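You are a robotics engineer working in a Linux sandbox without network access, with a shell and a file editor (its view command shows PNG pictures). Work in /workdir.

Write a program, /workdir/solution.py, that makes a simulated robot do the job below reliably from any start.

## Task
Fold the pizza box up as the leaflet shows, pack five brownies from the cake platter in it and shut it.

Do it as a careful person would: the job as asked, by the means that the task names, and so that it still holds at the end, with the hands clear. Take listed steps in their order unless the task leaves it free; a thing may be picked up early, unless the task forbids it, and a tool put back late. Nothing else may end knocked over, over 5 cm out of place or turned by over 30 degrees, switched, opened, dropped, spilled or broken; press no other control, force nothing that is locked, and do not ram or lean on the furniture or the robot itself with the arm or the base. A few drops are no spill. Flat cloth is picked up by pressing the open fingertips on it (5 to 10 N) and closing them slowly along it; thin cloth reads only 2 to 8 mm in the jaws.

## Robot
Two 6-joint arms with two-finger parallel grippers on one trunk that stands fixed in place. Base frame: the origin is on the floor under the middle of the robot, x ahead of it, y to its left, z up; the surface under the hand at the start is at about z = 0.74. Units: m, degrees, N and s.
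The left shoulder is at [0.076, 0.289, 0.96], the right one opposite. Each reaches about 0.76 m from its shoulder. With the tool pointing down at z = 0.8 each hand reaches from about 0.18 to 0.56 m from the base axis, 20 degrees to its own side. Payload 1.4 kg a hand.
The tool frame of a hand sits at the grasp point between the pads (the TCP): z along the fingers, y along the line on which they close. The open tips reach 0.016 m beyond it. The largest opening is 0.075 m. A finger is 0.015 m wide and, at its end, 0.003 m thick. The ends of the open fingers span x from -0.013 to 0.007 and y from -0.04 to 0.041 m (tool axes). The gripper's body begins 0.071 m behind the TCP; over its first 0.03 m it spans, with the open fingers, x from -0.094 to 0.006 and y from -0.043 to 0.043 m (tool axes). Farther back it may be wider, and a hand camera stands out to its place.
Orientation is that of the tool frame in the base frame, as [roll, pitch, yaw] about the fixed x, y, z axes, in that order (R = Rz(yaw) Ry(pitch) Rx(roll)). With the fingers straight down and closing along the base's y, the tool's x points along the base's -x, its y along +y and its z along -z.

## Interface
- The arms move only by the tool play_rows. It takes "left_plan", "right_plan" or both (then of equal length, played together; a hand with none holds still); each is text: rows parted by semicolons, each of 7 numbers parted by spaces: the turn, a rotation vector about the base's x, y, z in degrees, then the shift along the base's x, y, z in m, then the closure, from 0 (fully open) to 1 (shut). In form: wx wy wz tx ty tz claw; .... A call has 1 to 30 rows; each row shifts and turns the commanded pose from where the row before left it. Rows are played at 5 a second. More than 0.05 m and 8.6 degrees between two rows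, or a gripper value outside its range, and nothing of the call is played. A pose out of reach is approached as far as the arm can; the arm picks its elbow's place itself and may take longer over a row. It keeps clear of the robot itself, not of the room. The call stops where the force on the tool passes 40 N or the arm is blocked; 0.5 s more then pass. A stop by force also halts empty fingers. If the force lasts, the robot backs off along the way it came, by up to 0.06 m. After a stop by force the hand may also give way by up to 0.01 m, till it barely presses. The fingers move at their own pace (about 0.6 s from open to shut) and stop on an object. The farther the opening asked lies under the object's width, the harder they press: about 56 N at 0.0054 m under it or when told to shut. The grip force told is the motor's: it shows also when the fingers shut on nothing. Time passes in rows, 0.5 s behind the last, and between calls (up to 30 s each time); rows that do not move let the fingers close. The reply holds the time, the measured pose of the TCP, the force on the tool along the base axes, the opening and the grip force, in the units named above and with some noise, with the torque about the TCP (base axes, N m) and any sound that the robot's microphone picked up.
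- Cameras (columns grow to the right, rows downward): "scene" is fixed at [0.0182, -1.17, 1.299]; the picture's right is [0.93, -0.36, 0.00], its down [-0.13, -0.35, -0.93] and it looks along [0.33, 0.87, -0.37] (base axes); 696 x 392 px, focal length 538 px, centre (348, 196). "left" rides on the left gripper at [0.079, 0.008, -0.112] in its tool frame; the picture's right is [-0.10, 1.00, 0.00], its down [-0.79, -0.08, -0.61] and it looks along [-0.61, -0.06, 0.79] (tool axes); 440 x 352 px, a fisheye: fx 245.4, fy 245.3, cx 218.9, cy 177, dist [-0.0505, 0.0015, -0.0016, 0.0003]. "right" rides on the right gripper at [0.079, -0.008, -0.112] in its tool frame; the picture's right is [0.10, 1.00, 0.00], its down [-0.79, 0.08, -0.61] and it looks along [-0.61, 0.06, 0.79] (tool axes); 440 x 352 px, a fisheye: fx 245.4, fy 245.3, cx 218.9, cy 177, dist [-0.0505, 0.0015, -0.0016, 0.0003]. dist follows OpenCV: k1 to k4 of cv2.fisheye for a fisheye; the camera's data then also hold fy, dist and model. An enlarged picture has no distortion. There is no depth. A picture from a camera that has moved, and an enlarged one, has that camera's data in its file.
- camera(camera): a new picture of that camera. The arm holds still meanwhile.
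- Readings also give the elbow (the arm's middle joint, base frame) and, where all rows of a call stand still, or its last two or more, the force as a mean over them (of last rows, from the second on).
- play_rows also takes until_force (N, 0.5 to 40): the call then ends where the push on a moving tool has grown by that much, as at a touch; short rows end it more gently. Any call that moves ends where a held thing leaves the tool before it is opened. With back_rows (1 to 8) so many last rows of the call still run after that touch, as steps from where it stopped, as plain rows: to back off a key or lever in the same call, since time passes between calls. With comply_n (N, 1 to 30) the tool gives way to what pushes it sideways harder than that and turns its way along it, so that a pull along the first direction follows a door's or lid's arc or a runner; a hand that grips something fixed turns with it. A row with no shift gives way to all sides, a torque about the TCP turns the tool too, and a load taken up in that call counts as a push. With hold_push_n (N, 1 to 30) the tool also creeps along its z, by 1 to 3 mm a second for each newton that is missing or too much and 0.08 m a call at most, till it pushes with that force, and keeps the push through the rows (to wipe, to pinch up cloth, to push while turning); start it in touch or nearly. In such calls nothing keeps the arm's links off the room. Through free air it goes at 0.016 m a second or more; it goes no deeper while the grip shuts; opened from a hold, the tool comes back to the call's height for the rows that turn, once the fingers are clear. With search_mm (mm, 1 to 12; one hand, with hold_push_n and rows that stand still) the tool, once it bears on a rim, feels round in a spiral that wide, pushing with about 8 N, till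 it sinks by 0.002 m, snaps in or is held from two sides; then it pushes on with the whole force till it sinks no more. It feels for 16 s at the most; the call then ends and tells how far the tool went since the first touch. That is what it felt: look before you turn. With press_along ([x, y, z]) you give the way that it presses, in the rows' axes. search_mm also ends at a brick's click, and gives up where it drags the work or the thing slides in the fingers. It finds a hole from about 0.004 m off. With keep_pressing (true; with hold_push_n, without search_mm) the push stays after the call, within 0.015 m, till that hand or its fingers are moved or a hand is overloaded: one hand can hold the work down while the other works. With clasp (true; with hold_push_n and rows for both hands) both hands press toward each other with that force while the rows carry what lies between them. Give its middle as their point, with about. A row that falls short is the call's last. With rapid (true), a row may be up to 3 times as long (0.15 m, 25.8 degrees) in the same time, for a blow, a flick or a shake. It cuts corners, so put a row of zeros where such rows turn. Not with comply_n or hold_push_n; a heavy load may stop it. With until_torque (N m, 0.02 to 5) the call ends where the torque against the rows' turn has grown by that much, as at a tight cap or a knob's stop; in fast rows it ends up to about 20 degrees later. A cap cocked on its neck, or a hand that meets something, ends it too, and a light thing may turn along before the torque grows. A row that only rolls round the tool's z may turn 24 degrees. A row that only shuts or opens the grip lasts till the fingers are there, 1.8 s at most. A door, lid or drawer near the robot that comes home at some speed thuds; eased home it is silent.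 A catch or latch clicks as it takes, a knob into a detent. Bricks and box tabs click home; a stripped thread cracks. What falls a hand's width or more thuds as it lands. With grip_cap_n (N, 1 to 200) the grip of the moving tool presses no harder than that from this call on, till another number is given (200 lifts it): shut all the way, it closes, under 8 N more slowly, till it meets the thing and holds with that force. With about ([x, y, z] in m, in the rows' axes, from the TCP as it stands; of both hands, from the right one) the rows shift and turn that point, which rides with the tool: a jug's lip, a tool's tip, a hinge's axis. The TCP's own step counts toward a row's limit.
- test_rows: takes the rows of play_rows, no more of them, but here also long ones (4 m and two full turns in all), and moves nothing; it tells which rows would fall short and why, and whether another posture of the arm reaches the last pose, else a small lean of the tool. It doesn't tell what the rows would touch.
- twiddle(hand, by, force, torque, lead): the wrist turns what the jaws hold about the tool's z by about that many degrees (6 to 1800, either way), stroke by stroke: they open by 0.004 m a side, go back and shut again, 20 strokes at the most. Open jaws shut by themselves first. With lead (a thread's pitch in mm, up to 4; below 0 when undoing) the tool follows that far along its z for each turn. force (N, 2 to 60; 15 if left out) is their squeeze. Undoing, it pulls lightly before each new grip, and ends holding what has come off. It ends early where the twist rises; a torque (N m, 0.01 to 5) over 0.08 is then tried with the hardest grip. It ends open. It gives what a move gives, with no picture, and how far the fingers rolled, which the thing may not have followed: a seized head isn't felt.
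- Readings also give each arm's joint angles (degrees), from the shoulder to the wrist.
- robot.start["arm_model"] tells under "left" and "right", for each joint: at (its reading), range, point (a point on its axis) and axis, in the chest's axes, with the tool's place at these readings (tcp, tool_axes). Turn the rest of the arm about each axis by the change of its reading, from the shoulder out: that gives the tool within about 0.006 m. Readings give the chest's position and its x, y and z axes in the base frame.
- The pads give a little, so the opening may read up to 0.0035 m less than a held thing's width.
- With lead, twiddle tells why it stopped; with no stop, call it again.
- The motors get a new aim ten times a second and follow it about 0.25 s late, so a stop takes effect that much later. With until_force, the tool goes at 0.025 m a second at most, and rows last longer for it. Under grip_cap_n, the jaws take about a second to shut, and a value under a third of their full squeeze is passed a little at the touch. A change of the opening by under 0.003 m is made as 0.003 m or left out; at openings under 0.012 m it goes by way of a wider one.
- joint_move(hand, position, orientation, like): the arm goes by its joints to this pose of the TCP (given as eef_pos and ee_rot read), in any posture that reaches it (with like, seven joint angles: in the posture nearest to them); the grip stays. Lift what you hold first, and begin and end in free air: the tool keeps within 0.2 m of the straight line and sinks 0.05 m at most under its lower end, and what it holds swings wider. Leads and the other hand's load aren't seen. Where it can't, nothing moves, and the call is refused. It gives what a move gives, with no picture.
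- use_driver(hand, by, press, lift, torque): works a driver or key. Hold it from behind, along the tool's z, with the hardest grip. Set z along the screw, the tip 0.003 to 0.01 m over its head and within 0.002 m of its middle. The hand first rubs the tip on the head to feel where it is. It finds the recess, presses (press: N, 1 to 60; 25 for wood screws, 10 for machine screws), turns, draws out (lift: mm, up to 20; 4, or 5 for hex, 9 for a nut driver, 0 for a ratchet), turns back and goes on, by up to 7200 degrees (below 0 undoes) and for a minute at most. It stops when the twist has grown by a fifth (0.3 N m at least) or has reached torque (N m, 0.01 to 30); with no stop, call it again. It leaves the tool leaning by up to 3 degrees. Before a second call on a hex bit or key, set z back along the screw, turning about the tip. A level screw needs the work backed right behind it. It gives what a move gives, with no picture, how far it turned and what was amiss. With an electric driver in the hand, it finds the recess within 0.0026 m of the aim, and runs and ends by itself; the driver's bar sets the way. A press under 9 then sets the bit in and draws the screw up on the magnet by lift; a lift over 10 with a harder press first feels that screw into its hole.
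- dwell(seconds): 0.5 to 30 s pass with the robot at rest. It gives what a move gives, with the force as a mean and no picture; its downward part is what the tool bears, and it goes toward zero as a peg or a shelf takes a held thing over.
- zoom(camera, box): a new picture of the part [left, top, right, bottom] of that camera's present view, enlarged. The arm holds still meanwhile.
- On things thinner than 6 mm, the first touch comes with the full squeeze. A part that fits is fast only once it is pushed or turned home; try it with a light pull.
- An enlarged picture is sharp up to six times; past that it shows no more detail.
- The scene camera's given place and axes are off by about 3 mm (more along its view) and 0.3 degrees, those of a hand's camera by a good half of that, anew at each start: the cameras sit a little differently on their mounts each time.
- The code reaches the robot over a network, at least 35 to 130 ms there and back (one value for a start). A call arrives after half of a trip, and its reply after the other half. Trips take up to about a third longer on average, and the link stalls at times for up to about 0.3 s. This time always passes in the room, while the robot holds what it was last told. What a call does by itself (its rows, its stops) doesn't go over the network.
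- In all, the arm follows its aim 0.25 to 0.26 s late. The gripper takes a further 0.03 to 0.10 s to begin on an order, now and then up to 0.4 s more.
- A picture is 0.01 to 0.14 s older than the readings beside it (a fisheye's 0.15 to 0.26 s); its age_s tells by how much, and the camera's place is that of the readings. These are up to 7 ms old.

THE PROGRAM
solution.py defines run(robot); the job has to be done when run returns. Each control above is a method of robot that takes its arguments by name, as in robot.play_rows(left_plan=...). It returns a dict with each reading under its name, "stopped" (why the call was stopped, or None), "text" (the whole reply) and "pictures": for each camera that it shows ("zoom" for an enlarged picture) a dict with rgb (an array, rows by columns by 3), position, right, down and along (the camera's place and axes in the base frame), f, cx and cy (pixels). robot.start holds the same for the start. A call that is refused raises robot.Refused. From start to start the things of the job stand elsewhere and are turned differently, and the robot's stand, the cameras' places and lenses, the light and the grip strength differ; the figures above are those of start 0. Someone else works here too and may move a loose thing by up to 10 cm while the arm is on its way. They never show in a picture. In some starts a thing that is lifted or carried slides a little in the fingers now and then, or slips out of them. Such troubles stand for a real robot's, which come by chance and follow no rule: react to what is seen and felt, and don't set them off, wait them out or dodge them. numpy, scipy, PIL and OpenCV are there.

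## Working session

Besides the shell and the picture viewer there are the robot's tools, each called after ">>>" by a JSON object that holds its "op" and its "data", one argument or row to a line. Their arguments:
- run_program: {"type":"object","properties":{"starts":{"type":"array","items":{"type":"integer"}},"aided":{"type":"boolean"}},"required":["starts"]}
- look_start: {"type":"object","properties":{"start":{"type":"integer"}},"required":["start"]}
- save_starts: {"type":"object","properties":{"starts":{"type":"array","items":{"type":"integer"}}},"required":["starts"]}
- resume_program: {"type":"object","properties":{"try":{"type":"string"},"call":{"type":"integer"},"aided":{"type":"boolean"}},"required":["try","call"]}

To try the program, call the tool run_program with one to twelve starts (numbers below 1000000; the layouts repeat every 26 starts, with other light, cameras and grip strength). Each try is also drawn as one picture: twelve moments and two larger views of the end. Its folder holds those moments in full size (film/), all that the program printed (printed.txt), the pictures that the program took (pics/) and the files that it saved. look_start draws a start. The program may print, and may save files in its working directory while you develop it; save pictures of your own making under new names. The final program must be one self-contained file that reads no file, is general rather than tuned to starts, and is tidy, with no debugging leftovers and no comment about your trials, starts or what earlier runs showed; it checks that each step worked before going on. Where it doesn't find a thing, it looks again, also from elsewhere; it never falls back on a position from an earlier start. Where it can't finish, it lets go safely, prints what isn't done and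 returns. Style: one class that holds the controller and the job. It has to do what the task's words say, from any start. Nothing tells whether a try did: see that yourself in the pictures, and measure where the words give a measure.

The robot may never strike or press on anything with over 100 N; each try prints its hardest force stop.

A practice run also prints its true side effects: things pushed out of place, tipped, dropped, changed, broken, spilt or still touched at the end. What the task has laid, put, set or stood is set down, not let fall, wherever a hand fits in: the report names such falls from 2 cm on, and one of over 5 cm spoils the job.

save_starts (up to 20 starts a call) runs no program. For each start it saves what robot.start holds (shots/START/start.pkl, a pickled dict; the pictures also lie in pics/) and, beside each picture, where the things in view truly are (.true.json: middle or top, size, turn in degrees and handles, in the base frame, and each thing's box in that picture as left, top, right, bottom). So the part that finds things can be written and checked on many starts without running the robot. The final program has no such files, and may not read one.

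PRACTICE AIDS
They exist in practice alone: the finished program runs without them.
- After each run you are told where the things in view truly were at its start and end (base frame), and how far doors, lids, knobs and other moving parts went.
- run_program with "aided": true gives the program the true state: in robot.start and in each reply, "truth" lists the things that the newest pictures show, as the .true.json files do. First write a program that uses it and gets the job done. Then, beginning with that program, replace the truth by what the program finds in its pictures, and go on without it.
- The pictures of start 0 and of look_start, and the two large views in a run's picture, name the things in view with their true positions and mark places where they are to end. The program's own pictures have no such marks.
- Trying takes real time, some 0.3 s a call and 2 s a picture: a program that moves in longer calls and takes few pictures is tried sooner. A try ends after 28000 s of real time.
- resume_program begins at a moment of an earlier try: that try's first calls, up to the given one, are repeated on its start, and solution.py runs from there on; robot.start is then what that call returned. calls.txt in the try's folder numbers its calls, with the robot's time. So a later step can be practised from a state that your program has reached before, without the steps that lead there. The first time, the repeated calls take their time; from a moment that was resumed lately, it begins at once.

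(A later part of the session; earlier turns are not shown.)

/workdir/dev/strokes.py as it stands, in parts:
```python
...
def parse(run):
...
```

```bash
cd /workdir; cat src/a_head.py
```

```text
"""Fold a pizza box from its flat blank, pack five brownies in it and shut it.

Frames: "base" is the robot's frame. The "box" frame sits on the table under the middle of the box's floor,
with X across the box (away from the robot), Y toward its front wall and Z up. Lengths are in m, forces in N,
angles in degrees except in the arm's joints and in the estimator's state, which are in radians.
"""
import re
from collections import namedtuple
from functools import partial
from itertools import product

import cv2
import numpy as np
from scipy.ndimage import center_of_mass, map_coordinates
from scipy.spatial.transform import Rotation

HANDS = ('left', 'right')
OTHER = {'left': 'right', 'right': 'left'}
SIDE = {'left': 1, 'right': -1}
EYE = X, Y, Z = np.eye(3)
SKEW = np.cross(EYE, EYE[:, None]).reshape(3, 9)
TABLE = 0.74
CARD = 0.003
OPEN = 0.075
TIP = np.array([-0.001, 0, 0.016])      # between the fingers' ends, in the tool frame
HEEL = np.array([-0.094, 0, -0.071])    # the corner of the gripper's body that is opposite to the camera
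FINGER = np.array([[x, y, z] for z, xs, ys in ((0.018, (-0.012, 0.009), (-0.002, 0.005)), (-0.06, (-0.06, 0.009), (-0.002, 0.025)))
                   for x in xs for y in ys])          # the corners of a wedge that holds a finger
NONE = np.zeros(3)


# ---------------------------------------------------------------- rotations

def vec(*values):
    return np.array(values, float)


def spin(rotvec):
    """Rotation matrix of a rotation vector in radians. Like the functions of the arms, it also takes stacks."""
    angle = np.sqrt(np.square(rotvec).sum(-1))[..., None, None] + 1e-12
    skew = (rotvec @ SKEW).reshape(*angle.shape[:-2], 3, 3) / angle
    return EYE + np.sin(angle) * skew + (1 - np.cos(angle)) * (skew @ skew)


def turn(axis, degrees):
    return spin(np.radians(degrees)[..., None] * axis)


def apply(matrix, vector):
    return (matrix @ vector[..., None])[..., 0]


def undo(matrix):
    return np.swapaxes(matrix, -1, -2)


def cross(a, b):
    a, b = np.asarray(a), np.asarray(b)
    return a[..., [1, 2, 0]] * b[..., [2, 0, 1]] - a[..., [2, 0, 1]] * b[..., [1, 2, 0]]


def rotvec_of(matrix):
    return Rotation.from_matrix(matrix).as_rotvec()


def cos(degrees):
    return np.cos(np.radians(degrees))


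def sin(degrees):
    return np.sin(np.radians(degrees))


def attitude(yaw=0, pitch=0, roll=0):
    """Tool pointing down. At yaw 0 it closes along Y, with its camera toward -X; pitch swings the tips to +X."""
    return turn(Z, yaw) @ turn(Y, -pitch) @ turn(X, roll) @ np.diag([-1.0, 1.0, -1.0])


# ---------------------------------------------------------------- the arms

UPPER_ARM, FOREARM, WRIST, ELBOW_BEND = 0.264, 0.25224, 0.074, np.radians(13.76)
WRIST_TO_TCP = vec(0.044, 0, 0.1663)
JOINT_RANGE = np.radians([[-148, 148], [-88, 118], [2, 175], [-88, 88], [-88, 88], [-118, 118]])
STIFFNESS = vec(80, 80, 80, 10, 10, 10)                    # of the motors, N m / rad
BORNE = np.triu(np.ones((6, 6))) * vec(0, 1.5, 1.0, 0.45, 0.4, 0.8)      # the links' masses that each joint bears
FLEX = 0.07                                                # of the links, as a share of the motors' give
MOST_STRAIN = 0.084                                        # a command farther from the tool counts as a blocked arm
FRICTION_LAG = np.radians([0.23, 0.6, 0.36, 0.28, 0.35, 0.28])
# The robot keeps the commanded hand (these points of it, in the tool frame) away from a ledge of its trunk.
HULL = np.array([[x, side * y, z] for side in (-1, 1) for x, y, z in (
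    (0.004, 0.04, 0.012), (0.004, 0.05, -0.03), (-0.035, 0.054, -0.029), (-0.093, 0.06, -0.063), (0.004, 0.061, -0.058),
    (-0.092, 0.023, -0.095), (0.004, 0.035, -0.104), (0.042, 0.003, -0.135), (0.097, 0.002, -0.124), (-0.052, 0.036, -0.203))])
LEDGE = vec(0, 0, 0.8295), vec(0.144, 1, 0.0255)           # its middle and half size
COLUMN = vec(0, 0, -0.03), vec(0.05, 0.06, 0.09)           # the same for the foot of each arm, from its root
POLE = vec(-0.055, 0)                                      # an upright between the arms
LEDGE_GAP = 0.024


def outside(points, middle, half):
    """How far points are from a box."""
    x, y, z = (np.abs(points[..., k] - middle[..., k]) - half[..., k] for k in range(3))
    return np.sqrt(sum(np.maximum(part, 0) ** 2 for part in (x, y, z))) + np.minimum(np.maximum(np.maximum(x, y), z), 0)


def finger_faces(width):
    """The wedge that holds both fingers, in the tool frame: outward normals and their distances."""
    normals = np.array([[0, 0, 1], [1, 0, 0], [-1, 0, 0.6], [0, 1, 0.2], [0, -1, 0.2], [0, 0, -1]])
    lengths = np.linalg.norm(normals, axis=1)
    return normals / lengths[:, None], vec(0.016, 0.007, 0.0196, width / 2 + 0.0062, width / 2 + 0.0062, 0.071) / lengths


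def forward(root, q):
    """TCP position and orientation, Jacobian, the joints' torque from the arm's weight, and spots on the forearm."""
    q = np.moveaxis(q, -1, 0)[..., None]
    swing = spin(q[0] * Z)
    outward, across, up = swing[..., 0], swing[..., 1], swing[..., 2]
    shoulder = root + 0.02 * outward
    elbow = shoulder + UPPER_ARM * (np.sin(q[1]) * outward + np.cos(q[1]) * Z)
    slope = q[1] + q[2] - ELBOW_BEND
    wrist = elbow + FOREARM * (np.sin(slope) * outward + np.cos(slope) * Z)
    link = swing @ spin((q[1] + q[2] + q[3]) * Y)
    centre = wrist + WRIST * link[..., 2]
    tool = link @ spin(q[4] * X) @ spin(q[5] * Z)
    tcp = centre + tool @ WRIST_TO_TCP
    points = np.stack([shoulder - 0.02 * outward, shoulder, elbow, wrist, centre, centre], -2)
    axes = np.stack([up, across, across, across, link[..., 0], tool[..., 2]], -2)
    jacobian = undo(np.concatenate([cross(axes, tcp[..., None, :] - points), axes], -1))
    middles = np.stack([shoulder, (shoulder + elbow) / 2, (elbow + wrist) / 2, centre, centre, (centre + tcp) / 2], -2)
    moments = BORNE @ middles - BORNE.sum(1)[:, None] * points
    forearm = np.stack([wrist + share * (elbow - wrist) for share in (0, 0.2, 0.44)], -2)
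    return tcp, tool, jacobian, (cross(moments, -9.8 * Z) * axes).sum(-1), forearm


def inverse(root, tcp, tool):
    """Joint angles for a TCP pose, and how many m of reach are to spare."""
    x, y, z = np.moveaxis(tcp - tool @ WRIST_TO_TCP - root, -1, 0)
    swing = np.arctan2(y, x)
    local = spin(-swing[..., None] * Z) @ tool
    pitch = np.arctan2(local[..., 0, 2], local[..., 2, 2]) % (2 * np.pi)
    out, up = np.hypot(x, y) - 0.02 - WRIST * np.sin(pitch), z - WRIST * np.cos(pitch)
    bend = np.arccos(np.clip((out ** 2 + up ** 2 - UPPER_ARM ** 2 - FOREARM ** 2) / (2 * UPPER_ARM * FOREARM), -1, 1))
    shoulder = np.arctan2(out, up) - np.arctan2(FOREARM * np.sin(bend), UPPER_ARM + FOREARM * np.cos(bend))
    elbow = bend + ELBOW_BEND
    q = np.stack([swing, shoulder, elbow, pitch - shoulder - elbow, -np.arcsin(np.clip(local[..., 1, 2], -1, 1)),
                  np.arctan2(local[..., 1, 0], local[..., 1, 1])], -1)
    return q, UPPER_ARM + FOREARM - np.hypot(out, up)


# ---------------------------------------------------------------- the blank

Panel = namedtuple('Panel', 'parent hinge outward outline')


def make_panels():
    """The blank's panels as it lies flat, parents before their children."""
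    def both(*half):
        return list(half) + [(-x, y) for x, y in half[::-1]]

    panels = {
        'floor': (None, (0, 0), (0, 1), both((0.0964, 0.1015), (0.0964, -0.1015))),
        'front wall': ('floor', (0, 0.1015), (0, 1), both((0.098, 0.1525), (0.098, 0.1015))),
        'wall top': ('front wall', (0, 0.1525), (0, 1), both((0.094, 0.1593), (0.094, 0.1525))),
        'inner wall': ('wall top', (0, 0.1593), (0, 1), both(
            (0.035, 0.2075), (0.037, 0.2105), (0.07, 0.2105), (0.072, 0.2075), (0.094, 0.2075), (0.094, 0.1593))),
        'back wall': ('floor', (0, -0.1015), (0, -1), both((0.097, -0.1015), (0.097, -0.1525))),
        'lid': ('back wall', (0, -0.1525), (0, -1), both((0.0935, -0.1525), (0.0935, -0.3457))),
        'flap': ('lid', (0, -0.3457), (0, -1), both((0.088, -0.3457), (0.076, -0.3887))),
    }
    for side, k in (('far', 1), ('near', -1)):
        for name, parent, hinge, outward, outline in (
                ('side', 'floor', (0.0964, 0), (1, 0),
                 [(0.0964, 0.099), (0.148, 0.099), (0.148, -0.099), (0.0964, -0.099)]),
                ('front ear', side + ' side', (0.123, 0.098), (0, 1),
                 [(0.0995, 0.098), (0.0995, 0.1597), (0.136, 0.1597), (0.146, 0.14), (0.146, 0.098)]),
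                ('back ear', side + ' side', (0.123, -0.098), (0, -1),
                 [(0.0995, -0.098), (0.0995, -0.157), (0.136, -0.157), (0.146, -0.137), (0.146, -0.098)]),
                ('wing', 'lid', (0.092, -0.265), (1, 0),
                 [(0.092, -0.159), (0.101, -0.1605), (0.109, -0.1655), (0.118, -0.1745), (0.1275, -0.1885),
                  (0.1355, -0.205), (0.1355, -0.322), (0.092, -0.34)])):
            panels[side + ' ' + name] = (parent, (k * hinge[0], hinge[1]), (k * outward[0], outward[1]),
                                         [(k * x, y) for x, y in outline])
    return {name: Panel(parent, vec(*hinge, 0), vec(*outward, 0), np.c_[outline, np.zeros(len(outline))])
            for name, (parent, hinge, outward, outline) in panels.items()}


def make_rim(spacing=0.005):
    """Points along all the panels' edges: panel number, place, direction along and out of the edge."""
    rim = []
    for number, panel in enumerate(PANELS.values()):
        corners = panel.outline
        sense = np.sign(cross(corners, np.roll(corners, -1, 0)).sum())
        for a, b in zip(corners, np.roll(corners, -1, 0)):
            length = np.linalg.norm(b - a)
            count, along = int(length / spacing), (b - a) / length
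            rim += [(number, a + (b - a) * (i + 0.5) / count, along, sense * cross(along, Z)) for i in range(count)]
    return [np.array(column) for column in zip(*rim)]


def make_stencils():
    """Each panel's shape on a grid of 1 mm, with the flat blank's origin at (400, 400)."""
    stencils = np.zeros((len(PANELS), 800, 800), np.uint8)
    for stencil, panel in zip(stencils, PANELS.values()):
        cv2.fillPoly(stencil, [np.round(panel.outline[:, :2] * 1000 + 400).astype(np.int32)], 1)
    return stencils.astype(bool)


def hangs_on(name, hinge):
    return name is not None and (name == hinge or hangs_on(PANELS[name].parent, hinge))


PANELS = make_panels()
NAMES = list(PANELS)
HINGES = NAMES[1:]
SIDES = ('far side', 'near side')
EARS = ('far back ear', 'near back ear', 'far front ear', 'near front ear')
SIDE_HEIGHT = 0.0516
# The panels that are pinched off the table: their breadth, the span of the jaws, and how far the hand leans over.
PINCH = {'far side': (SIDE_HEIGHT, 0.07, 35), 'near side': (SIDE_HEIGHT, 0.07, 35), 'inner wall': (0.0482, 0.055, 29)}
WALL = ('front wall', 'wall top', 'inner wall')
SET = 25                                                   # rows that a crease is held for, so that it takes a set
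SIDE_PUSH = 158, 13                                        # how far and how hard the sides are pushed
EAR_PUSH = {'back': 164, 'front': 128, 'again': 168}       # how far the ears are pushed; they spring back about half way
# The roll of the front wall, in steps: a fingertip's y and z, the tool's lean, the opening, the push and the lift that it
# takes, and which finger it is. Lengths are in mm.
WALL_X = -48
COME = (222, 60, 40, 0), (220, 10, 40, 0)
HOOK = ((218, 3, 40, 0), (218, 3, 40, 0, 0, -2), (217, 3, 40, 0, 0, -2), (214, 3, 40, 0, 1, -1), (198, 5, 40, 0, 2.5),
        (187, 24, 20, 0, 2.5), (172, 40, -3, 0, 2, -0.5), (154, 54, -15, 0, 2, -0.5), (135, 62, -20, 0, 2, -1),
        (118, 65, -20, 0, 2, -1.3))
ASIDE = (125, 88, -15, 0), (160, 88, 10, 30)
DUCK = (200, 85, 20, 0), (200, 45, 40, 0), (175, 12, 45, 0)
RAISE = ((154, 13, 45, 0, 0.5, 1), (145, 26, 45, 0, 1.5, 2.5), (133, 38, 45, 0, 3, 2.5), (115, 43, 45, 0, 4, 1),
         (102, 43, 45, 0, 4.5, 0))
SHIFT = (152, 40, 45, 0), (160, 64, 45, 40)
OVER = (135, 68, 45, 55, 1), (108, 76, 45, 55, 2), (82, 76, 45, 55, 2.5, -0.2)
PRESS = (75, 54, 25, 55, -2, -17),
HOLD = (107, 36, 25, 42, 0, -17, 1), (103, 36, 25, 42, 9, -9, 1)
EASE = (103, 36, 45, 42, 9, -3.5, 1),
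FOLD = (103, 36, 25, 42, 9, -4, 1), (103, 29, -2, 34, 8, -9, 1)
DESCEND = (64, 19, 7, 28, -1.2, -2.6),
MOVED_BY = np.array([[hangs_on(name, hinge) for hinge in HINGES] for name in NAMES])
RIM_PANEL, RIM_POINT, RIM_ALONG, RIM_OUT = make_rim()
STENCILS = make_stencils()


def fold_blank(angles):
    """Rotation and shift that take each panel from the flat blank into the box frame, for hinge angles in rad."""
    turns, shifts = [np.eye(3)], [CARD / 2 * Z]
    for name, angle in zip(HINGES, angles):
        panel = PANELS[name]
        parent = NAMES.index(panel.parent)
        local = spin(angle * cross(panel.outward, Z))
        turns.append(turns[parent] @ local)
        shifts.append(shifts[parent] + turns[parent] @ (panel.hinge - local @ panel.hinge))
    return np.array(turns), np.array(shifts)


def cast(shape, origin, rays):
    """How far along each ray the first panel is met, in units of the ray's length; inf where there is none."""
    nearest = np.full(len(rays), np.inf)
    for stencil, rotation, shift in zip(STENCILS, *shape):
        start, way = (origin - shift) @ rotation, rays @ rotation
        reach = -start[2] / np.where(np.abs(way[:, 2]) < 1e-9, 1e-9, way[:, 2])
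        cell = np.clip((start[:2] + reach[:, None] * way[:, :2]) * 1000 + 400.5, 0, 799).astype(int)
        nearest = np.where(stencil[cell[:, 1], cell[:, 0]] & (reach > 0), np.minimum(nearest, reach), nearest)
    return nearest


def outline_from(shape, eye):
    """The edge points that are seen from eye: panel number, place, direction along the edge, and whether the
    surroundings rather than more card lie behind them."""
    turns, shifts = shape[0][RIM_PANEL], shape[1][RIM_PANEL]
    point, along, out = (np.einsum('nij,nj->ni', turns, v) for v in (RIM_POINT, RIM_ALONG, RIM_OUT))
    point, normal = point + shifts, turns[:, :, 2]
    aside = cross(along, point - eye)
    aside *= (np.where((aside * out).sum(1) < 0, -1, 1) / np.linalg.norm(aside, axis=1))[:, None]
    distance = np.linalg.norm(point - eye, axis=1)
    margin = (0.001 + distance * 0.012)[:, None] * aside
    outside, inside = (cast(shape, eye, point + k * margin - eye) for k in (1, -1))
    gap = 0.012 / distance
    seen = (outside > 1 + gap) & (inside > 1 - gap) & np.isfinite(inside)
    point = point + CARD / 2 * np.sign((aside * normal).sum(1))[:, None] * normal
    return RIM_PANEL[seen], point[seen], aside[seen], along[seen], np.isinf(outside[seen])


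# ---------------------------------------------------------------- pictures

def project(picture, points):
    """Pixels of points that are given in the axes of a fisheye camera."""
    radius = np.hypot(points[..., 0], points[..., 1]) + 1e-12
    angle = np.arctan2(radius, points[..., 2])
    scale = angle * np.polyval([*picture['dist'][::-1], 1], angle ** 2) / radius
    return np.stack([picture['f'] * points[..., 0] * scale + picture['cx'],
                     picture['fy'] * points[..., 1] * scale + picture['cy']], -1)


def sample(image, pixels):
    return map_coordinates(image, [pixels[..., 1], pixels[..., 0]], order=1, cval=0)


def develop(raw, gain):
    """A picture with a gain on each colour. Where overexposure has cut green or red off, they are made up as for card."""
    red, green, blue = np.moveaxis(raw * gain, -1, 0)
    green = green + 0.6 * np.maximum(green - blue, 0) * (raw[..., 1] > 250)
    rgb = np.dstack([np.maximum(red, (1.75 * green - 0.75 * blue) * (raw[..., 0] > 245)), green, blue])
    return (rgb * 255 / np.maximum(rgb.max(-1, keepdims=True), 255)).astype(np.uint8)


def colour_planes(rgb):
    """Red minus blue, the same as a share of both, and brightness."""
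    smooth = cv2.GaussianBlur(rgb.astype(np.float32), (0, 0), 0.7)
    red, blue = smooth[..., 0], smooth[..., 2]
    return red - blue, (red - blue) / (red + blue + 8), smooth.max(2)


def find_edges(planes, pixels, normals, reach):
    """Look along each normal for the step from card to its surroundings: offset, found, and open to view."""
    steps = np.arange(-reach - 3, reach + 3.01, 0.5)
    lines = pixels[:, None] + steps[:, None] * normals[:, None]
    tint, warmth, light = (sample(plane, lines) for plane in planes)
    drop = tint[:, 4:-8] - tint[:, 8:-4]
    valid = (warmth[:, :-12] > 0.14) & (warmth[:, 12:] < 0.12) & (light[:, 12:] > BLACK)
    best = (drop * valid * (1 - 0.3 * np.abs(steps[6:-6]) / reach)).argmax(1)
    rows, inner = np.arange(len(best)), np.clip(best, 1, drop.shape[1] - 2)
    before, peak, after = (drop[rows, inner + k] for k in (-1, 0, 1))
    offset = steps[inner + 6] + 0.5 * np.clip(0.5 * (before - after) / np.minimum(before - 2 * peak + after, -1e-3), -1, 1)
    middle = len(steps) // 2
    clear = (light[:, middle + 6] > DARK) & ((light[:, middle - 6] > DARK) | (warmth[:, middle - 6] > 0.14))
    return offset, valid[rows, inner] & (peak > 10) & (best == inner), clear


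def find_fingertip(planes, pixel):
    """Apex of the dark finger that ends near pixel, or None unless it stands out against card all round."""
    left, top = np.round(pixel).astype(int) - 14
    _, warmth, light = (cv2.resize(plane[top:top + 28, left:left + 28], None, fx=4, fy=4) for plane in planes)
    ground, finger = np.median(light[:16]), np.percentile(light[-16:], 10)
    dark = light < (ground + finger) / 2
    if ground < finger + 60 or dark[:16].any() or np.mean(warmth[~dark] > 0.14) < 0.93:
        return None
    labels = cv2.connectedComponents(dark.astype(np.uint8))[1]
    rows, columns = np.nonzero(labels == np.bincount(labels[dark]).argmax())
    return vec(left + (columns[rows < rows.min() + 4].mean() + 0.5) / 4 - 0.5, top + rows.min() / 4 - 0.5)


def find_cake(rgb):
    """Where a picture shows a brownie's top, which is redder than card and lighter than the brownie's sides."""
    red, green, blue = np.moveaxis(cv2.GaussianBlur(rgb.astype(np.float32), (0, 0), 1), -1, 0)
    brown = (red - blue > 0.14 * (red + blue)) & (green - blue < 0.44 * (red - blue))
    lightest = cv2.dilate(cv2.blur(red * brown, (5, 5)), np.ones((25, 25)))
    return (brown & (red > np.clip(0.62 * lightest, 38, 70))).astype(np.float32)


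def find_squares(mask, side):
    """Squares of this side in a mask: row, column, turn in degrees, and how well each stands out (1 at the best)."""
    half = side
    inside = np.abs(np.indices((2 * half + 1,) * 2) - half).max(0) / (side / 2)
    template = (np.clip((1 - inside) * side / 2 + 0.5, 0, 1) * 2 - (inside < 1.3)).astype(np.float32) / side ** 2
    yaws = np.arange(-42, 46, 3)
    scores = np.array([cv2.filter2D(mask, -1, cv2.warpAffine(template, cv2.getRotationMatrix2D((half, half), float(yaw), 1),
                                                             template.shape)) for yaw in yaws])
    best, found = scores.max(0), []
    while best.max() > 0.45:
        row, column = np.unravel_index(best.argmax(), best.shape)
        peak = np.maximum(best - best.max() + 0.04, 0) * (np.abs(np.indices(best.shape).T - (row, column)).max(-1).T < side / 3)
        found.append((*center_of_mass(peak), yaws[scores[:, row, column].argmax()], best.max()))
        cv2.circle(best, (int(column), int(row)), int(0.85 * side), 0, -1)
    return np.reshape(found, (-1, 4))


BLACK, DARK = 22, 60
TABLE_TINT, CARD_GREEN = vec(140, 134, 130), 181
BROWNIE = vec(0.048, 0.048, 0.02)
PLATTER = 0.007                     # how high the brownies lie on it
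WORK_DEPTH = 0.35                   # of the free strip of table in front of the platter

# The estimator's state. Per arm: joint offsets, sag per N m, shift of its root, shift and turn of its camera.
ARM = {'left': slice(0, 21), 'right': slice(21, 42)}
ARM_SPREAD = np.r_[np.radians([2, 2, 2, 4, 3, 3]), 0, 0.002, 0.002, 0.008, 0.008, 0.004, [0.006] * 3, [0.002] * 3, [0.004] * 3]
BOX = slice(42, 45)                 # x, y and yaw of the box frame
FOLDS = slice(45, 59)               # the hinges' angles
WOBBLE = slice(59, 65)              # what the arm's model misses in a single picture
TILT = 65                           # how far the box is tipped on its front edge
WOBBLE_SPREAD = np.r_[[0.001] * 3, [0.004] * 3]
```

```bash
cd /workdir; cat src/b_see.py
```

```text
class GiveUp(Exception):
    """The job cannot be carried on."""


Way = namedtuple('Way', 'tcp tool width wrench')                # a waypoint: true pose, opening, push on the world
# One way to do a step: phases() gives lists of waypoints, and braced tells that the other hand holds the box down.
Choice = namedtuple('Choice', 'cost hand phases braced', defaults=[False])


def stack(ways):
    return Way(*map(np.array, zip(*ways)))


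def between(start, end, share):
    """The waypoint at this share of the straight way from one to another."""
    tcp, width, wrench = (start[k] + share * (end[k] - start[k]) for k in (0, 2, 3))
    return Way(tcp, spin(share * rotvec_of(end.tool @ start.tool.T)) @ start.tool, width, wrench)


def gripping(way):
    return way._replace(width=0)


def lifted(way, height):
    """The same pose, so much higher and touching nothing."""
    return way._replace(tcp=way.tcp + height * Z, wrench=0 * way.wrench)


class PizzaBoxJob:
    """Estimates where the box and the hands truly are, moves the soft arms, and does the job."""

    def __init__(self, robot):
        self.robot, self.reading = robot, robot.start
        self.root = {hand: vec(0.06, y, 0) + robot.start['chest position'] for hand, y in zip(HANDS, (0.3, -0.3))}
        self.state = np.zeros(TILT + 1)
        self.state[BOX] = 0.4, 0, 0
        self.spread = np.diag(np.r_[ARM_SPREAD, ARM_SPREAD, 0.2, 0.2, 0.5, [0.003] * len(HINGES), WOBBLE_SPREAD, 0] ** 2)
        self.sighted, self.loose, self.clicks, self.holding = set(), [], 0, False
        self.table_edge = self.platter_edge = None
        self.lag, self.shy = {hand: np.zeros(6) for hand in HANDS}, dict.fromkeys(HANDS, 0.003)
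        self.least_bend = dict.fromkeys(HANDS, 8)
        self.aim, self.command, self.joints, self.gain, self.bracing = {}, {}, {}, {}, set()
        for hand in HANDS:
            self.rebase(hand, self.width(hand), stopped=True)

    # ------------------------------------------------------------ where things are

    def width(self, hand):
        return self.reading[hand + '_grip_width']

    def read_pose(self, hand):
        return (np.array(self.reading[hand + '_eef_pos']),
                Rotation.from_euler('xyz', self.reading[hand + '_ee_rot'], degrees=True).as_matrix())

    def true_pose(self, hand, state=None, loaded=False):
        """The TCP's pose in the base frame, with the arm's errors taken out of the reading."""
        errors = (self.state if state is None else state)[ARM[hand]]
        q = inverse(self.root[hand], *self.read_pose(hand))[0]
        jacobian, weight = forward(self.root[hand], q)[2:4]
        q = q + errors[:6] + errors[6:12] * weight
        if loaded:
            q = q + FLEX * jacobian.T @ np.r_[self.reading[hand + '_contact_force'], self.reading[hand + '_ft_torque']] / STIFFNESS
        return forward(self.root[hand] + errors[12:15], q)[:2]

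    def box_frame(self, state=None):
        x, y, yaw, tilt = (self.state if state is None else state)[np.r_[BOX, TILT]]
        level = spin(yaw * Z)
        axes = level @ spin(-tilt * X)
        return vec(x, y, TABLE) + (level - axes) @ (0.103 * Y), axes

    def in_box(self, hand, tip):
        """Where a point of the tool is in the box frame, and the tool's orientation there."""
        tcp, tool = self.true_pose(hand, loaded=True)
        origin, axes = self.box_frame()
        return (tcp + tool @ tip - origin) @ axes, axes.T @ tool

    def angle(self, hinge):
        return np.degrees(self.state[FOLDS][HINGES.index(hinge)])

    def doubt(self, hinge):
        index = FOLDS.start + HINGES.index(hinge)
        return np.degrees(np.sqrt(self.spread[index, index]))

    def reset(self, index, value, spread):
        """Put a fresh guess in the place of a part of the state."""
        index = np.atleast_1d(np.arange(len(self.state))[index])
        self.state[index] = value
        self.spread[index, :] = self.spread[:, index] = 0
        self.spread[index, index] = np.square(spread)

    def expect(self, hinge, degrees, spread):
        self.reset(FOLDS.start + HINGES.index(hinge), np.radians(degrees), np.radians(spread))

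    def disturb(self, shift=0.006, degrees=2):
        """The box has been touched and may have slid by about so much."""
        self.spread[BOX, BOX] += np.diag(vec(shift, shift, np.radians(degrees)) ** 2)
        self.spread[FOLDS, FOLDS] += np.diag(np.radians(1.5 * (self.state[FOLDS] > 0.1)) ** 2)

    def mount(self, hand, picture, state):
        """The camera's place and axes in the tool frame."""
        tcp, tool = self.read_pose(hand)
        errors = state[ARM[hand]]
        axes = tool.T @ np.stack([picture['right'], picture['down'], picture['along']], 1)
        return (picture['position'] - tcp) @ tool + errors[15:18], spin(errors[18:21]) @ axes

    def eye(self, hand, picture, state):
        """The camera's place and axes in the base frame."""
        tcp, tool = self.true_pose(hand, state, loaded=np.any(self.aim[hand].wrench))
        place, axes = self.mount(hand, picture, state)
        return tcp + tool @ place + state[WOBBLE][:3], spin(state[WOBBLE][3:]) @ tool @ axes

    def eye_in_box(self, hand, picture, state):
        place, axes = self.eye(hand, picture, state)
        origin, box = self.box_frame(state)
        return (place - origin) @ box, box.T @ axes

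    def slopes(self, function, state, hand):
        """Derivatives of a function of the state, by the entries that bear on this hand's camera."""
        value = function(state)
        result = np.zeros((len(value), len(state)))
        for index in np.r_[ARM[hand], BOX, WOBBLE, TILT]:
            nudged = state.copy()
            nudged[index] += 1e-5
            result[:, index] = (function(nudged) - value) / 1e-5
        return result

    def solve(self, state, slopes, misses, weights):
        """One step of the iterated Kalman filter: the state and spread that explain the misses at state."""
        information = slopes.T @ (slopes * weights[:, None])
        spread = np.linalg.solve(np.eye(len(state)) + self.spread @ information, self.spread)
        step = spread @ (slopes.T @ (weights * (misses + slopes @ (state - self.state))))
        return self.state + step, (spread + spread.T) / 2

    def learn_fingertips(self, hand, picture):
        """Calibrate the camera's mount on the two fingertips, if both are seen against the card."""
        tips = np.array([[0.0058, side * (self.width(hand) / 2 + 0.002), 0.0148] for side in (-1, 1)])

        def pixels(state):
            place, axes = self.mount(hand, picture, state)
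            return project(picture, (tips - place) @ axes).ravel()

        planes = colour_planes(picture['rgb'])
        found = [find_fingertip(planes, pixel) for pixel in pixels(self.state).reshape(2, 2)]
        if all(pixel is not None for pixel in found):
            misses = np.ravel(found) - pixels(self.state)
            if np.abs(misses).max() < 11:
                self.state, self.spread = self.solve(self.state, self.slopes(pixels, self.state, hand), misses,
                                                     1 / vec(2, 1, 2, 1) ** 2)

    def fit(self, hand, picture, state, reaches):
        """Fit the box's outline to a picture, from a first guess: state, spread, share and count of matches."""
        planes = colour_planes(picture['rgb'])
        spread = self.spread
        for reach in reaches:
            place, axes = self.eye_in_box(hand, picture, state)
            shape = fold_blank(state[FOLDS])
            panel, point, aside, along, bare = outline_from(shape, place)
            panel, point, aside, along = panel[bare], point[bare], aside[bare], along[bare]
            pixel = project(picture, (point - place) @ axes)
            gradient = np.stack([project(picture, (point + 1e-5 * e - place) @ axes) - pixel for e in np.eye(3)], -1) / 1e-5
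            normal = np.einsum('nij,nj->ni', gradient, along)[:, ::-1] * [-1, 1]
            normal *= (np.sign(np.einsum('ni,nij,nj->n', normal, gradient, aside)) / np.linalg.norm(normal, axis=1))[:, None]
            offset, found, clear = find_edges(planes, pixel, normal, reach)
            if found.sum() < 12:
                return state, spread, 0, 0
            pull = np.einsum('ni,nij->nj', normal, gradient)[found]
            panel, point, offset = panel[found], point[found], offset[found]

            def pose(trial):
                moved, turned = self.eye_in_box(hand, picture, trial)
                return np.r_[moved, rotvec_of(turned @ axes.T)]

            slopes = -np.c_[pull, cross(point - place, pull)] @ self.slopes(pose, state, hand)
            for number, hinge in enumerate(HINGES):
                rotation, shift = shape[0][number + 1], shape[1][number + 1]
                swing = cross(rotation @ cross(PANELS[hinge].outward, Z), point - rotation @ PANELS[hinge].hinge - shift)
                slopes[:, FOLDS.start + number] = (pull * swing).sum(1) * MOVED_BY[panel, number]
            better = state
            for _ in range(3):
                left = offset - slopes @ (better - state)
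                weights = 1 / (1 + (left / (reach / 4)) ** 2) / max(1.2, reach / 2) ** 2
                better, spread = self.solve(state, slopes, offset, weights)
            state = better
        matches = np.sum(np.abs(left) < 1.5)
        return state, spread, matches / max(np.sum(clear | found), 1), matches

    def from_above(self, hand, picture, height, corner, size, pitch):
        """The picture as laid on a level plane: rows run along the base's x and columns along its y."""
        place, axes = self.eye(hand, picture, self.state)
        rows, columns = np.indices(size)
        points = np.stack([corner[0] + rows * pitch, corner[1] + columns * pitch, np.full(size, TABLE + height)], -1)
        pixels = project(picture, (points - place) @ axes).astype(np.float32)
        return cv2.remap(picture['rgb'], pixels[..., 0], pixels[..., 1], cv2.INTER_LINEAR)

    def search(self, hand, picture):
        """Guesses of the state, with the box wherever on the table its shape matches the picture best."""
        pitch, corner, half = 0.005, vec(-0.3, -0.85), 90
        _, warmth, light = colour_planes(self.from_above(hand, picture, CARD, corner, (280, 340), pitch))
        evidence = np.where(warmth > 0.13, 1, np.where(light > DARK, -1, 0)).astype(np.float32)
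        eye = self.eye_in_box(hand, picture, self.state)[0]
        grid = np.stack([*(np.indices((2 * half + 1,) * 2) - half) * pitch, np.zeros((2 * half + 1,) * 2)], -1)
        shadow = np.isfinite(cast(fold_blank(self.state[FOLDS]), eye, grid.reshape(-1, 3) - eye))
        shadow = shadow.reshape(grid.shape[:2]).astype(np.float32)
        template = 2 * shadow - cv2.dilate(shadow, np.ones((9, 9)))
        guesses = []
        for yaw in range(-60, 61, 4):
            turned = cv2.warpAffine(template, cv2.getRotationMatrix2D((half, half), yaw, 1), template.shape)
            _, score, _, (column, row) = cv2.minMaxLoc(cv2.matchTemplate(evidence, turned, cv2.TM_CCORR))
            guesses.append((score, *(corner + (vec(row, column) + half) * pitch), np.radians(yaw)))
        return max(guesses)[1:]

    def scan(self, hand, picture, state, hinge):
        """Try all the angles that a hinge may have: the one whose silhouette and edges agree best with the picture,
        and how sure that is."""
        _, warmth, light = colour_planes(picture['rgb'])
        contrast = cv2.morphologyEx(np.log(light + 20), cv2.MORPH_GRADIENT, np.ones((4, 4)))
        edginess = (np.minimum(contrast / 0.25, 1) - 0.45) * (cv2.erode(warmth, np.ones((7, 7))) > 0.1)
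        place, axes = self.eye_in_box(hand, picture, state)
        number, steps = HINGES.index(hinge), np.linspace(-3, 3, 61)
        angles = np.clip(self.angle(hinge) + self.doubt(hinge) * steps, -40 * ('ear' in hinge), 178)
        shapes = [fold_blank(np.where(np.arange(len(HINGES)) == number, angle, state[FOLDS])) for angle in np.radians(angles)]
        moved = MOVED_BY[RIM_PANEL, number]
        owner = RIM_PANEL[moved]
        edges, insets = ([apply(turns[owner], points[moved]) + shifts[owner] - place for turns, shifts in shapes]
                         for points in (RIM_POINT, RIM_POINT - 0.002 * RIM_OUT))
        rays = np.concatenate(insets)[::3]
        pixels = project(picture, rays @ axes)
        evidence = np.where(sample(warmth, pixels) > 0.13, 1, np.where(sample(light, pixels) > DARK, -1, 0))
        scores = vec(*(evidence @ np.isfinite(cast(shape, place, rays)) / 2
                       + 2 * sample(edginess, project(picture, edge @ axes)) @ (cast(shape, place, edge) > 0.96)
                       for shape, edge in zip(shapes, edges))) - steps ** 2
        best = angles[scores.argmax()]
        return best, np.sqrt(np.average((angles - best) ** 2, weights=np.exp((scores - scores.max()) / 2)) + 9)

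    def without_gripper(self, hand, picture):
        """The picture with the hand's own fingers and body blacked out."""
        rgb, (place, axes) = picture['rgb'].copy(), self.mount(hand, picture, self.state)
        for side in (-1, 1):
            corners = (FINGER + self.width(hand) / 2 * Y) * [1, side, 1]
            edges = np.linspace(corners[:, None], corners, 9).reshape(-1, 3)
            cv2.fillConvexPoly(rgb, cv2.convexHull(project(picture, (edges - place) @ axes).astype(np.int32)), 0)
        rgb[250:, 90:375] = 0
        return {**picture, 'rgb': rgb}

    def observe(self, hand, picture):
        """Update the estimate from a picture. Tells whether the box was found in it."""
        picture = self.without_gripper(hand, picture)
        self.reset(WOBBLE, 0, WOBBLE_SPREAD)
        kept = self.state, self.spread
        for anew in (True,) if hand not in self.sighted else (False, True):
            self.state, self.spread, state = (part.copy() for part in (*kept, kept[0]))
            if anew:
                state[BOX] = self.search(hand, picture)
                if hand in self.sighted or not self.sighted or np.linalg.norm((state - self.state)[BOX] * [1, 1, 0.3]) > 0.06:
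                    self.reset(BOX, state[BOX], vec(0.03, 0.03, 0.1))
            state = self.fit(hand, picture, state, (28, 20, 12, 7) if anew else (14, 8, 5))[0]
            for hinge in HINGES:
                if self.doubt(hinge) > 5:
                    self.expect(hinge, *self.scan(hand, picture, state, hinge))
                    state[FOLDS][HINGES.index(hinge)] = np.radians(self.angle(hinge))
            state, spread, share, matches = self.fit(hand, picture, state, (7, 4, 3, 3))
            if share > (0.6 if anew else 0.5) and matches > (50 if anew else 25):
                self.state, self.spread = state, spread
                self.sighted.add(hand)
                return True
        self.state, self.spread = kept
        return False

    def find_brownies(self, hand, picture, height, near, reach):
        """The brownies that lie so high over the table, within reach (x, y) of a place: x, y, yaw and certainty."""
        pitch, corner = 0.002, near - reach - BROWNIE[0]
        view = self.from_above(hand, picture, height + BROWNIE[2], corner, tuple((2 * (near - corner) / pitch).astype(int)), pitch)
        return find_squares(find_cake(view), round(BROWNIE[0] / pitch)) * [pitch, pitch, 1, 1] + [*corner, 0, 0]
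```

```bash
cd /workdir; cp -r src /tmp/src_33b; cat > dev/final.sh <<'E'
#!/bin/bash
cd /workdir; cat src/[a-z]_*.py > solution.py; python3 -m py_compile solution.py && rm -rf __pycache__; wc -l solution.py; md5sum solution.py
E
chmod +x dev/final.sh; dev/final.sh; python3 -m pyflakes solution.py 2>&1 | head; grep -nE "truth|pickle|open\(|print\(|\.say|\.mark|stage" solution.py; python3 - <<'E'
import ast,re
s=open('/workdir/solution.py').read(); t=ast.parse(s)
names=[n.name for n in ast.walk(t) if isinstance(n,ast.FunctionDef)]+[x.id for n in t.body if isinstance(n,ast.Assign) for tt in n.targets for x in ast.walk(tt) if isinstance(x,ast.Name)]
print('unused:',[n for n in set(names) if len(re.findall(r'\b%s\b'%n,s))<2])
defs={n.name for c in t.body if isinstance(c,ast.ClassDef) for n in c.body if isinstance(n,ast.FunctionDef)}
attrs={n.attr for n in ast.walk(t) if isinstance(n,ast.Attribute) and isinstance(n.value,ast.Name) and n.value.id=='self'}
stored={n.attr for n in ast.walk(t) if isinstance(n,ast.Attribute) and isinstance(n.value,ast.Name) and n.value.id=='self' and isinstance(n.ctx,ast.Store)}
consts={x.id for c in t.body if isinstance(c,ast.ClassDef) for n in c.body if isinstance(n,ast.Assign) for x in n.targets}
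print('missing:',attrs-defs-stored-consts); print(max(len(l) for l in s.split('\n')))
E
cat dev/wrap.py | head -90
```

```text
1961 solution.py
35313ee0bf029434d836e7e8460f5da4  solution.py
python3.13: No module named pyflakes
1956:            print('Stopped: %s. Not done: %s.' % (trouble, '; '.join(name for name, _ in steps)))
unused: ['__init__']
missing: set()
166


# ---------------------------------------------------------------- DEV
import os, sys, pickle, glob, traceback
np.set_printoptions(precision=1, suppress=True, linewidth=220)
START = int(re.findall(r'start(\d+)', os.getcwd())[-1]) if 'start' in os.getcwd() else -1
START_DRY = '/dry' in os.getcwd()
def short(n): return {'front wall':'FW','wall top':'WT','inner wall':'IW','back wall':'BW','lid':'L','flap':'FL'}.get(n) or n[0]+''.join(w[0] for w in n.split()[1:]).upper()
def own(n): return n[10:].replace('left', 'far').replace('right', 'near').replace('lid wing', 'wing').replace('lid flap', 'flap')
def pad(j):
    n = TILT + 1 - len(j.state); j.state = np.pad(j.state, (0, n)); j.spread = np.pad(j.spread, (0, n))
class Spy:
    def __init__(s, robot):
        s.r, s.start, s.n, s.Refused = robot, robot.start, 0, robot.Refused
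        s.ang, s.seen, s.box, s.br, s.t, s.tilt = {}, {}, None, [], 0, 0; s.trace = [(0, 'start', {}, {a: b for a, b in robot.start.items() if a not in ('pictures', 'truth')})]; s.take(robot.start)
    def take(s, r):
        s.t = r.get('time_s', s.t); T = r.get('truth') or []
        s.seen = {own(t['name']): t['now'] for t in T if 'now' in t}; s.ang.update(s.seen)
        for t in T:
            if t['name'] == 'pizza box': s.box = vec(*t['centre'][:2], (t['yaw'] + 360) % 360 - 180); s.tilt = t['tilt']
        b = [t for t in T if t['name'] == 'brownie']
        if b: s.br = b
    def __getattr__(s, name):
        def f(**k):
            r = getattr(s.r, name)(**k); s.n += 1; s.take(r); s.last = r; s.trace.append((s.n, name, k, {a: b for a, b in r.items() if a not in ('pictures', 'truth')})); return r
        return f
class Dev(PizzaBoxJob):
    SAVE = None
    def __init__(s, robot, resume=None):
        s.out = open('log.txt', 'w', buffering=1); s.snaps = {}; s.pics = []; s.told = {}
        super().__init__(Spy(robot))
        if resume:
            S = pickle.load(open(glob.glob('/workdir/runs/%s_start%d' % (resume, START))[0] + '/snaps.pkl', 'rb'))
            t = min(S, key=lambda t: abs(t - robot.start['time_s'])); d = pickle.loads(S[t]); s.robot.n = d.pop('n'); s.robot.ang = {**d.pop('ang'), **s.robot.ang}
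            d['aim'] = {h: Way(*w) for h, w in d['aim'].items()}; d['bracing'] = set(d['bracing']); s.__dict__.update(d); pad(s); s.gain.update({h: g.mean() / g for h, g in s.__dict__.pop('grey', {}).items()}); s.snaps[t] = S[t]; s.say('resumed at call', s.robot.n, 't', t, robot.start['time_s'])
    def say(s, *a): print(*a, file=s.out)
    def keep(s):
        d = {k: v for k, v in s.__dict__.items() if k not in ('robot', 'out', 'snaps', 'pics', 'told', 'hold', 'out_dir')}
        d['aim'] = {h: tuple(w) for h, w in s.aim.items()}
        d['reading'] = {k: v for k, v in s.reading.items() if k != 'pictures'}
        s.snaps[s.robot.t] = pickle.dumps({**d, 'n': s.robot.n, 'ang': dict(s.robot.ang)})
    def where(s):
        fr = [f for f in traceback.extract_stack() if f.name not in ('move', 'where', 'observe', 'head', 'settle', 'glide', 'look', 'plan', '<module>', 'run', 'main')]
        return '%s:%d' % (fr[-1].name[:9], fr[-1].lineno) if fr else ''
    def head(s):
        R = s.robot; ch = {n: v for n, v in R.seen.items() if abs(v - s.told.get(n, 0)) >= 1}; s.told.update(ch)
        b = '' if R.box is None else ' B%.0f,%.0f,%.1f%s' % (R.box[0] * 1e3, R.box[1] * 1e3, R.box[2], ' tilt%s' % R.tilt if R.tilt else '')
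        if b == s.told.get('b'): b = ''
        else: s.told['b'] = b
        return '#%d t%.0f %s%s %s' % (R.n, R.t, s.where(), b, ' '.join('%s=%.0f' % (short(n), v) for n, v in ch.items()))
    def move(s, plans, *a, **k):
        ok = super().move(plans, *a, **k); o = ''
        if START_DRY:
            for h, w in plans.items():
                m = s.margin(h, stack(w))
                if m.min() < 2: o += ' MARG%s%.0f@%d/%d' % (h[0], m.min(), m.argmin(), len(m))
            g = s.between(s.occupied('left', s.aim['left'], True), s.occupied('right', s.aim['right'], True))
            if g < 5: o += ' GAP%.0f' % g
        for h in plans:
            p, T = s.in_box(h, TIP + (s.FINGERTIP(h) if hasattr(s, 'FINGERTIP') else 0)); F = np.array(s.reading[h + '_contact_force']) @ s.box_frame()[1]
            o += ' |%s %.0f,%.0f,%.0f w%.1f g%.0f F%.0f,%.0f,%.0f' % (h[0], *p * 1e3, s.width(h) * 1e3, s.reading[h + '_gripper_force'], *F)
        x = [l for l in s.reading['text'].split('\n') if 'out of reach' in l or 'ound' in l[:8] or 'hear' in l or 'lick' in l]
        s.say(s.head() + o, (s.reading['stopped'] or '')[-110:], *[l[-150:] for l in x]); s.keep()
        return ok
    def rebase(s, *a, **k):
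        super().rebase(*a, **k)
        if len(s.aim) == 2: s.keep()
    def fit(s, *a):
        r = super().fit(*a); s.match = r[2], r[3], len(a[3]) == 4 and (a[3][0] > 20 or s.anew) if a[3][0] != 14 else False; s.anew = s.match[2]; return r
    def observe(s, hand, picture):
        s.anew = False
        s.pics.append(dict(n=s.robot.n, hand=hand, pic=picture, state=s.state.copy(), spread=s.spread.copy(), reading={k: v for k, v in s.reading.items() if k not in ('pictures', 'truth')}, aim=dict(s.aim), sighted=set(s.sighted), ang=dict(s.robot.ang), box=s.robot.box))
        ok = super().observe(hand, picture); R = s.robot; e = s.state[BOX]
        A = ' '.join('%s~%.0f(%.0f)±%.0f' % (short(n), s.angle(n), R.ang.get(n, 0), s.doubt(n)) for n in HINGES if max(abs(s.angle(n)), abs(R.ang.get(n, 0))) > 1.5)
        s.say(s.head(), 'SEE', hand[0], 'ok' if ok else 'FAIL', '%.2f %d %s' % (s.match[0], s.match[1], 'anew' * s.match[2]), 'est %.0f,%.0f,%.1f' % (e[0] * 1e3, e[1] * 1e3, np.degrees(e[2])), A); s.keep()
        return ok
    def plan(s, choices, places=None, *a):
        import time; t = time.process_time(); sc, c, p = r = super().plan(choices, places, *a); A = getattr(c.phases, 'args', ())[:4]
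        eul = lambda T: Rotation.from_matrix(T @ np.diag([-1., 1, -1])).as_euler('zxy', degrees=True).round()
        if len(choices) > 1 or places is not None or s.where().startswith('arrange'): s.say('PLAN', s.where(), 's%.0f %s %s' % (sc, (p * [1e3, 1e3, 57.3]).round() if places is not None else '-', c.hand[0]), *[eul(x) if np.ndim(x) == 2 else x for x in A], 'cpu%.1f' % (time.process_time() - t))
        if sc < 0 and places is None and s.where().startswith('arrange'):
            for c2 in choices[:3]: s.say('   WHY', s.why(c2.hand, stack([w for ph in c2.phases() for w in ph])))
        return r
    def why(s, hand, way):
        q, give, spare = s.motor_angles(hand, way); tcp, tool, *_, balls = forward(s.root[hand], q + give); hull = tcp[..., None, :] + HULL @ undo(tool)
        P = dict(ledge=1e3 * (outside(hull, *LEDGE) - LEDGE_GAP - 0.012 * (np.abs(hull[..., 1]) > 0.22)).min(-1), col=1e3 * (outside(hull - s.root[hand], *COLUMN).min(-1) - LEDGE_GAP), spare=1e3 * spare, table=s.over_table(way), all=s.margin(hand, way))
        for k, v in enumerate(np.degrees(np.minimum(q + give - JOINT_RANGE[:, 0], JOINT_RANGE[:, 1] - q - give)).T): P['j%d' % (k + 1)] = v
        return ' '.join('%s%.0f@%d' % (k + '=', v.min(), v.argmin()) for k, v in P.items() if v.min() < 8)
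    def settle(s, plans, tolerance=0.002, **k):
        ok = super().settle(plans, tolerance, **k)
```

```bash
cd /workdir; sed -n '90,200p' dev/wrap.py | cut -c1-220
```

```text
        ok = super().settle(plans, tolerance, **k)
        if not ok: s.say('MISS', *['%s %.0f' % (h[0], 1e3 * np.linalg.norm(s.aim[h].tcp - w[-1].tcp)) for h, w in plans.items()])
        return ok
    def go(s, last=99):
        s.stage = getattr(s, 'stage', 0)
        for name, step in s.steps()[s.stage:last]:
            step(); s.stage += 1; s.mark('stage%d' % s.stage)
            if s.stage == 1: s.say('EDGES table %.3f platter %.3f loose' % (s.table_edge, s.platter_edge), np.array(s.loose) * [1e3, 1e3, 1, 10])
            pickle.dump(s.snaps, open('snaps.pkl', 'wb'))
    def mark(s, tag):
        R = s.robot; m = 'MARK %s #%d t%.0f ' % (tag, R.n, R.t) + ' '.join('%s=%.0f' % (short(n), v) for n, v in R.ang.items() if abs(v) > 1.5); s.say(m); START >= 0 and print(m if tag in ('stop', 'end') else ' '.join(m.
def main(robot, steps, resume=None, cls=None, retire=False):
    j = (cls or Dev)(robot, resume)
    try: steps(j)
    except GiveUp as e: print('GIVEUP', e); j.say('GIVEUP', e)
    except Exception: print(traceback.format_exc()[-700:]); j.say(traceback.format_exc())
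    if retire:
        try: j.mark('stop'); j.retire()
        except Exception: print(traceback.format_exc()[-700:]); j.say(traceback.format_exc())
    j.mark('end'); pickle.dump(j.robot.trace, open('trace.pkl', 'wb')); pickle.dump(j.snaps, open('snaps.pkl', 'wb')); pickle.dump([{**p, 'aim': {h: tuple(w) for h, w in p['aim'].items()}} for p in j.pics], open('pics.pk
```

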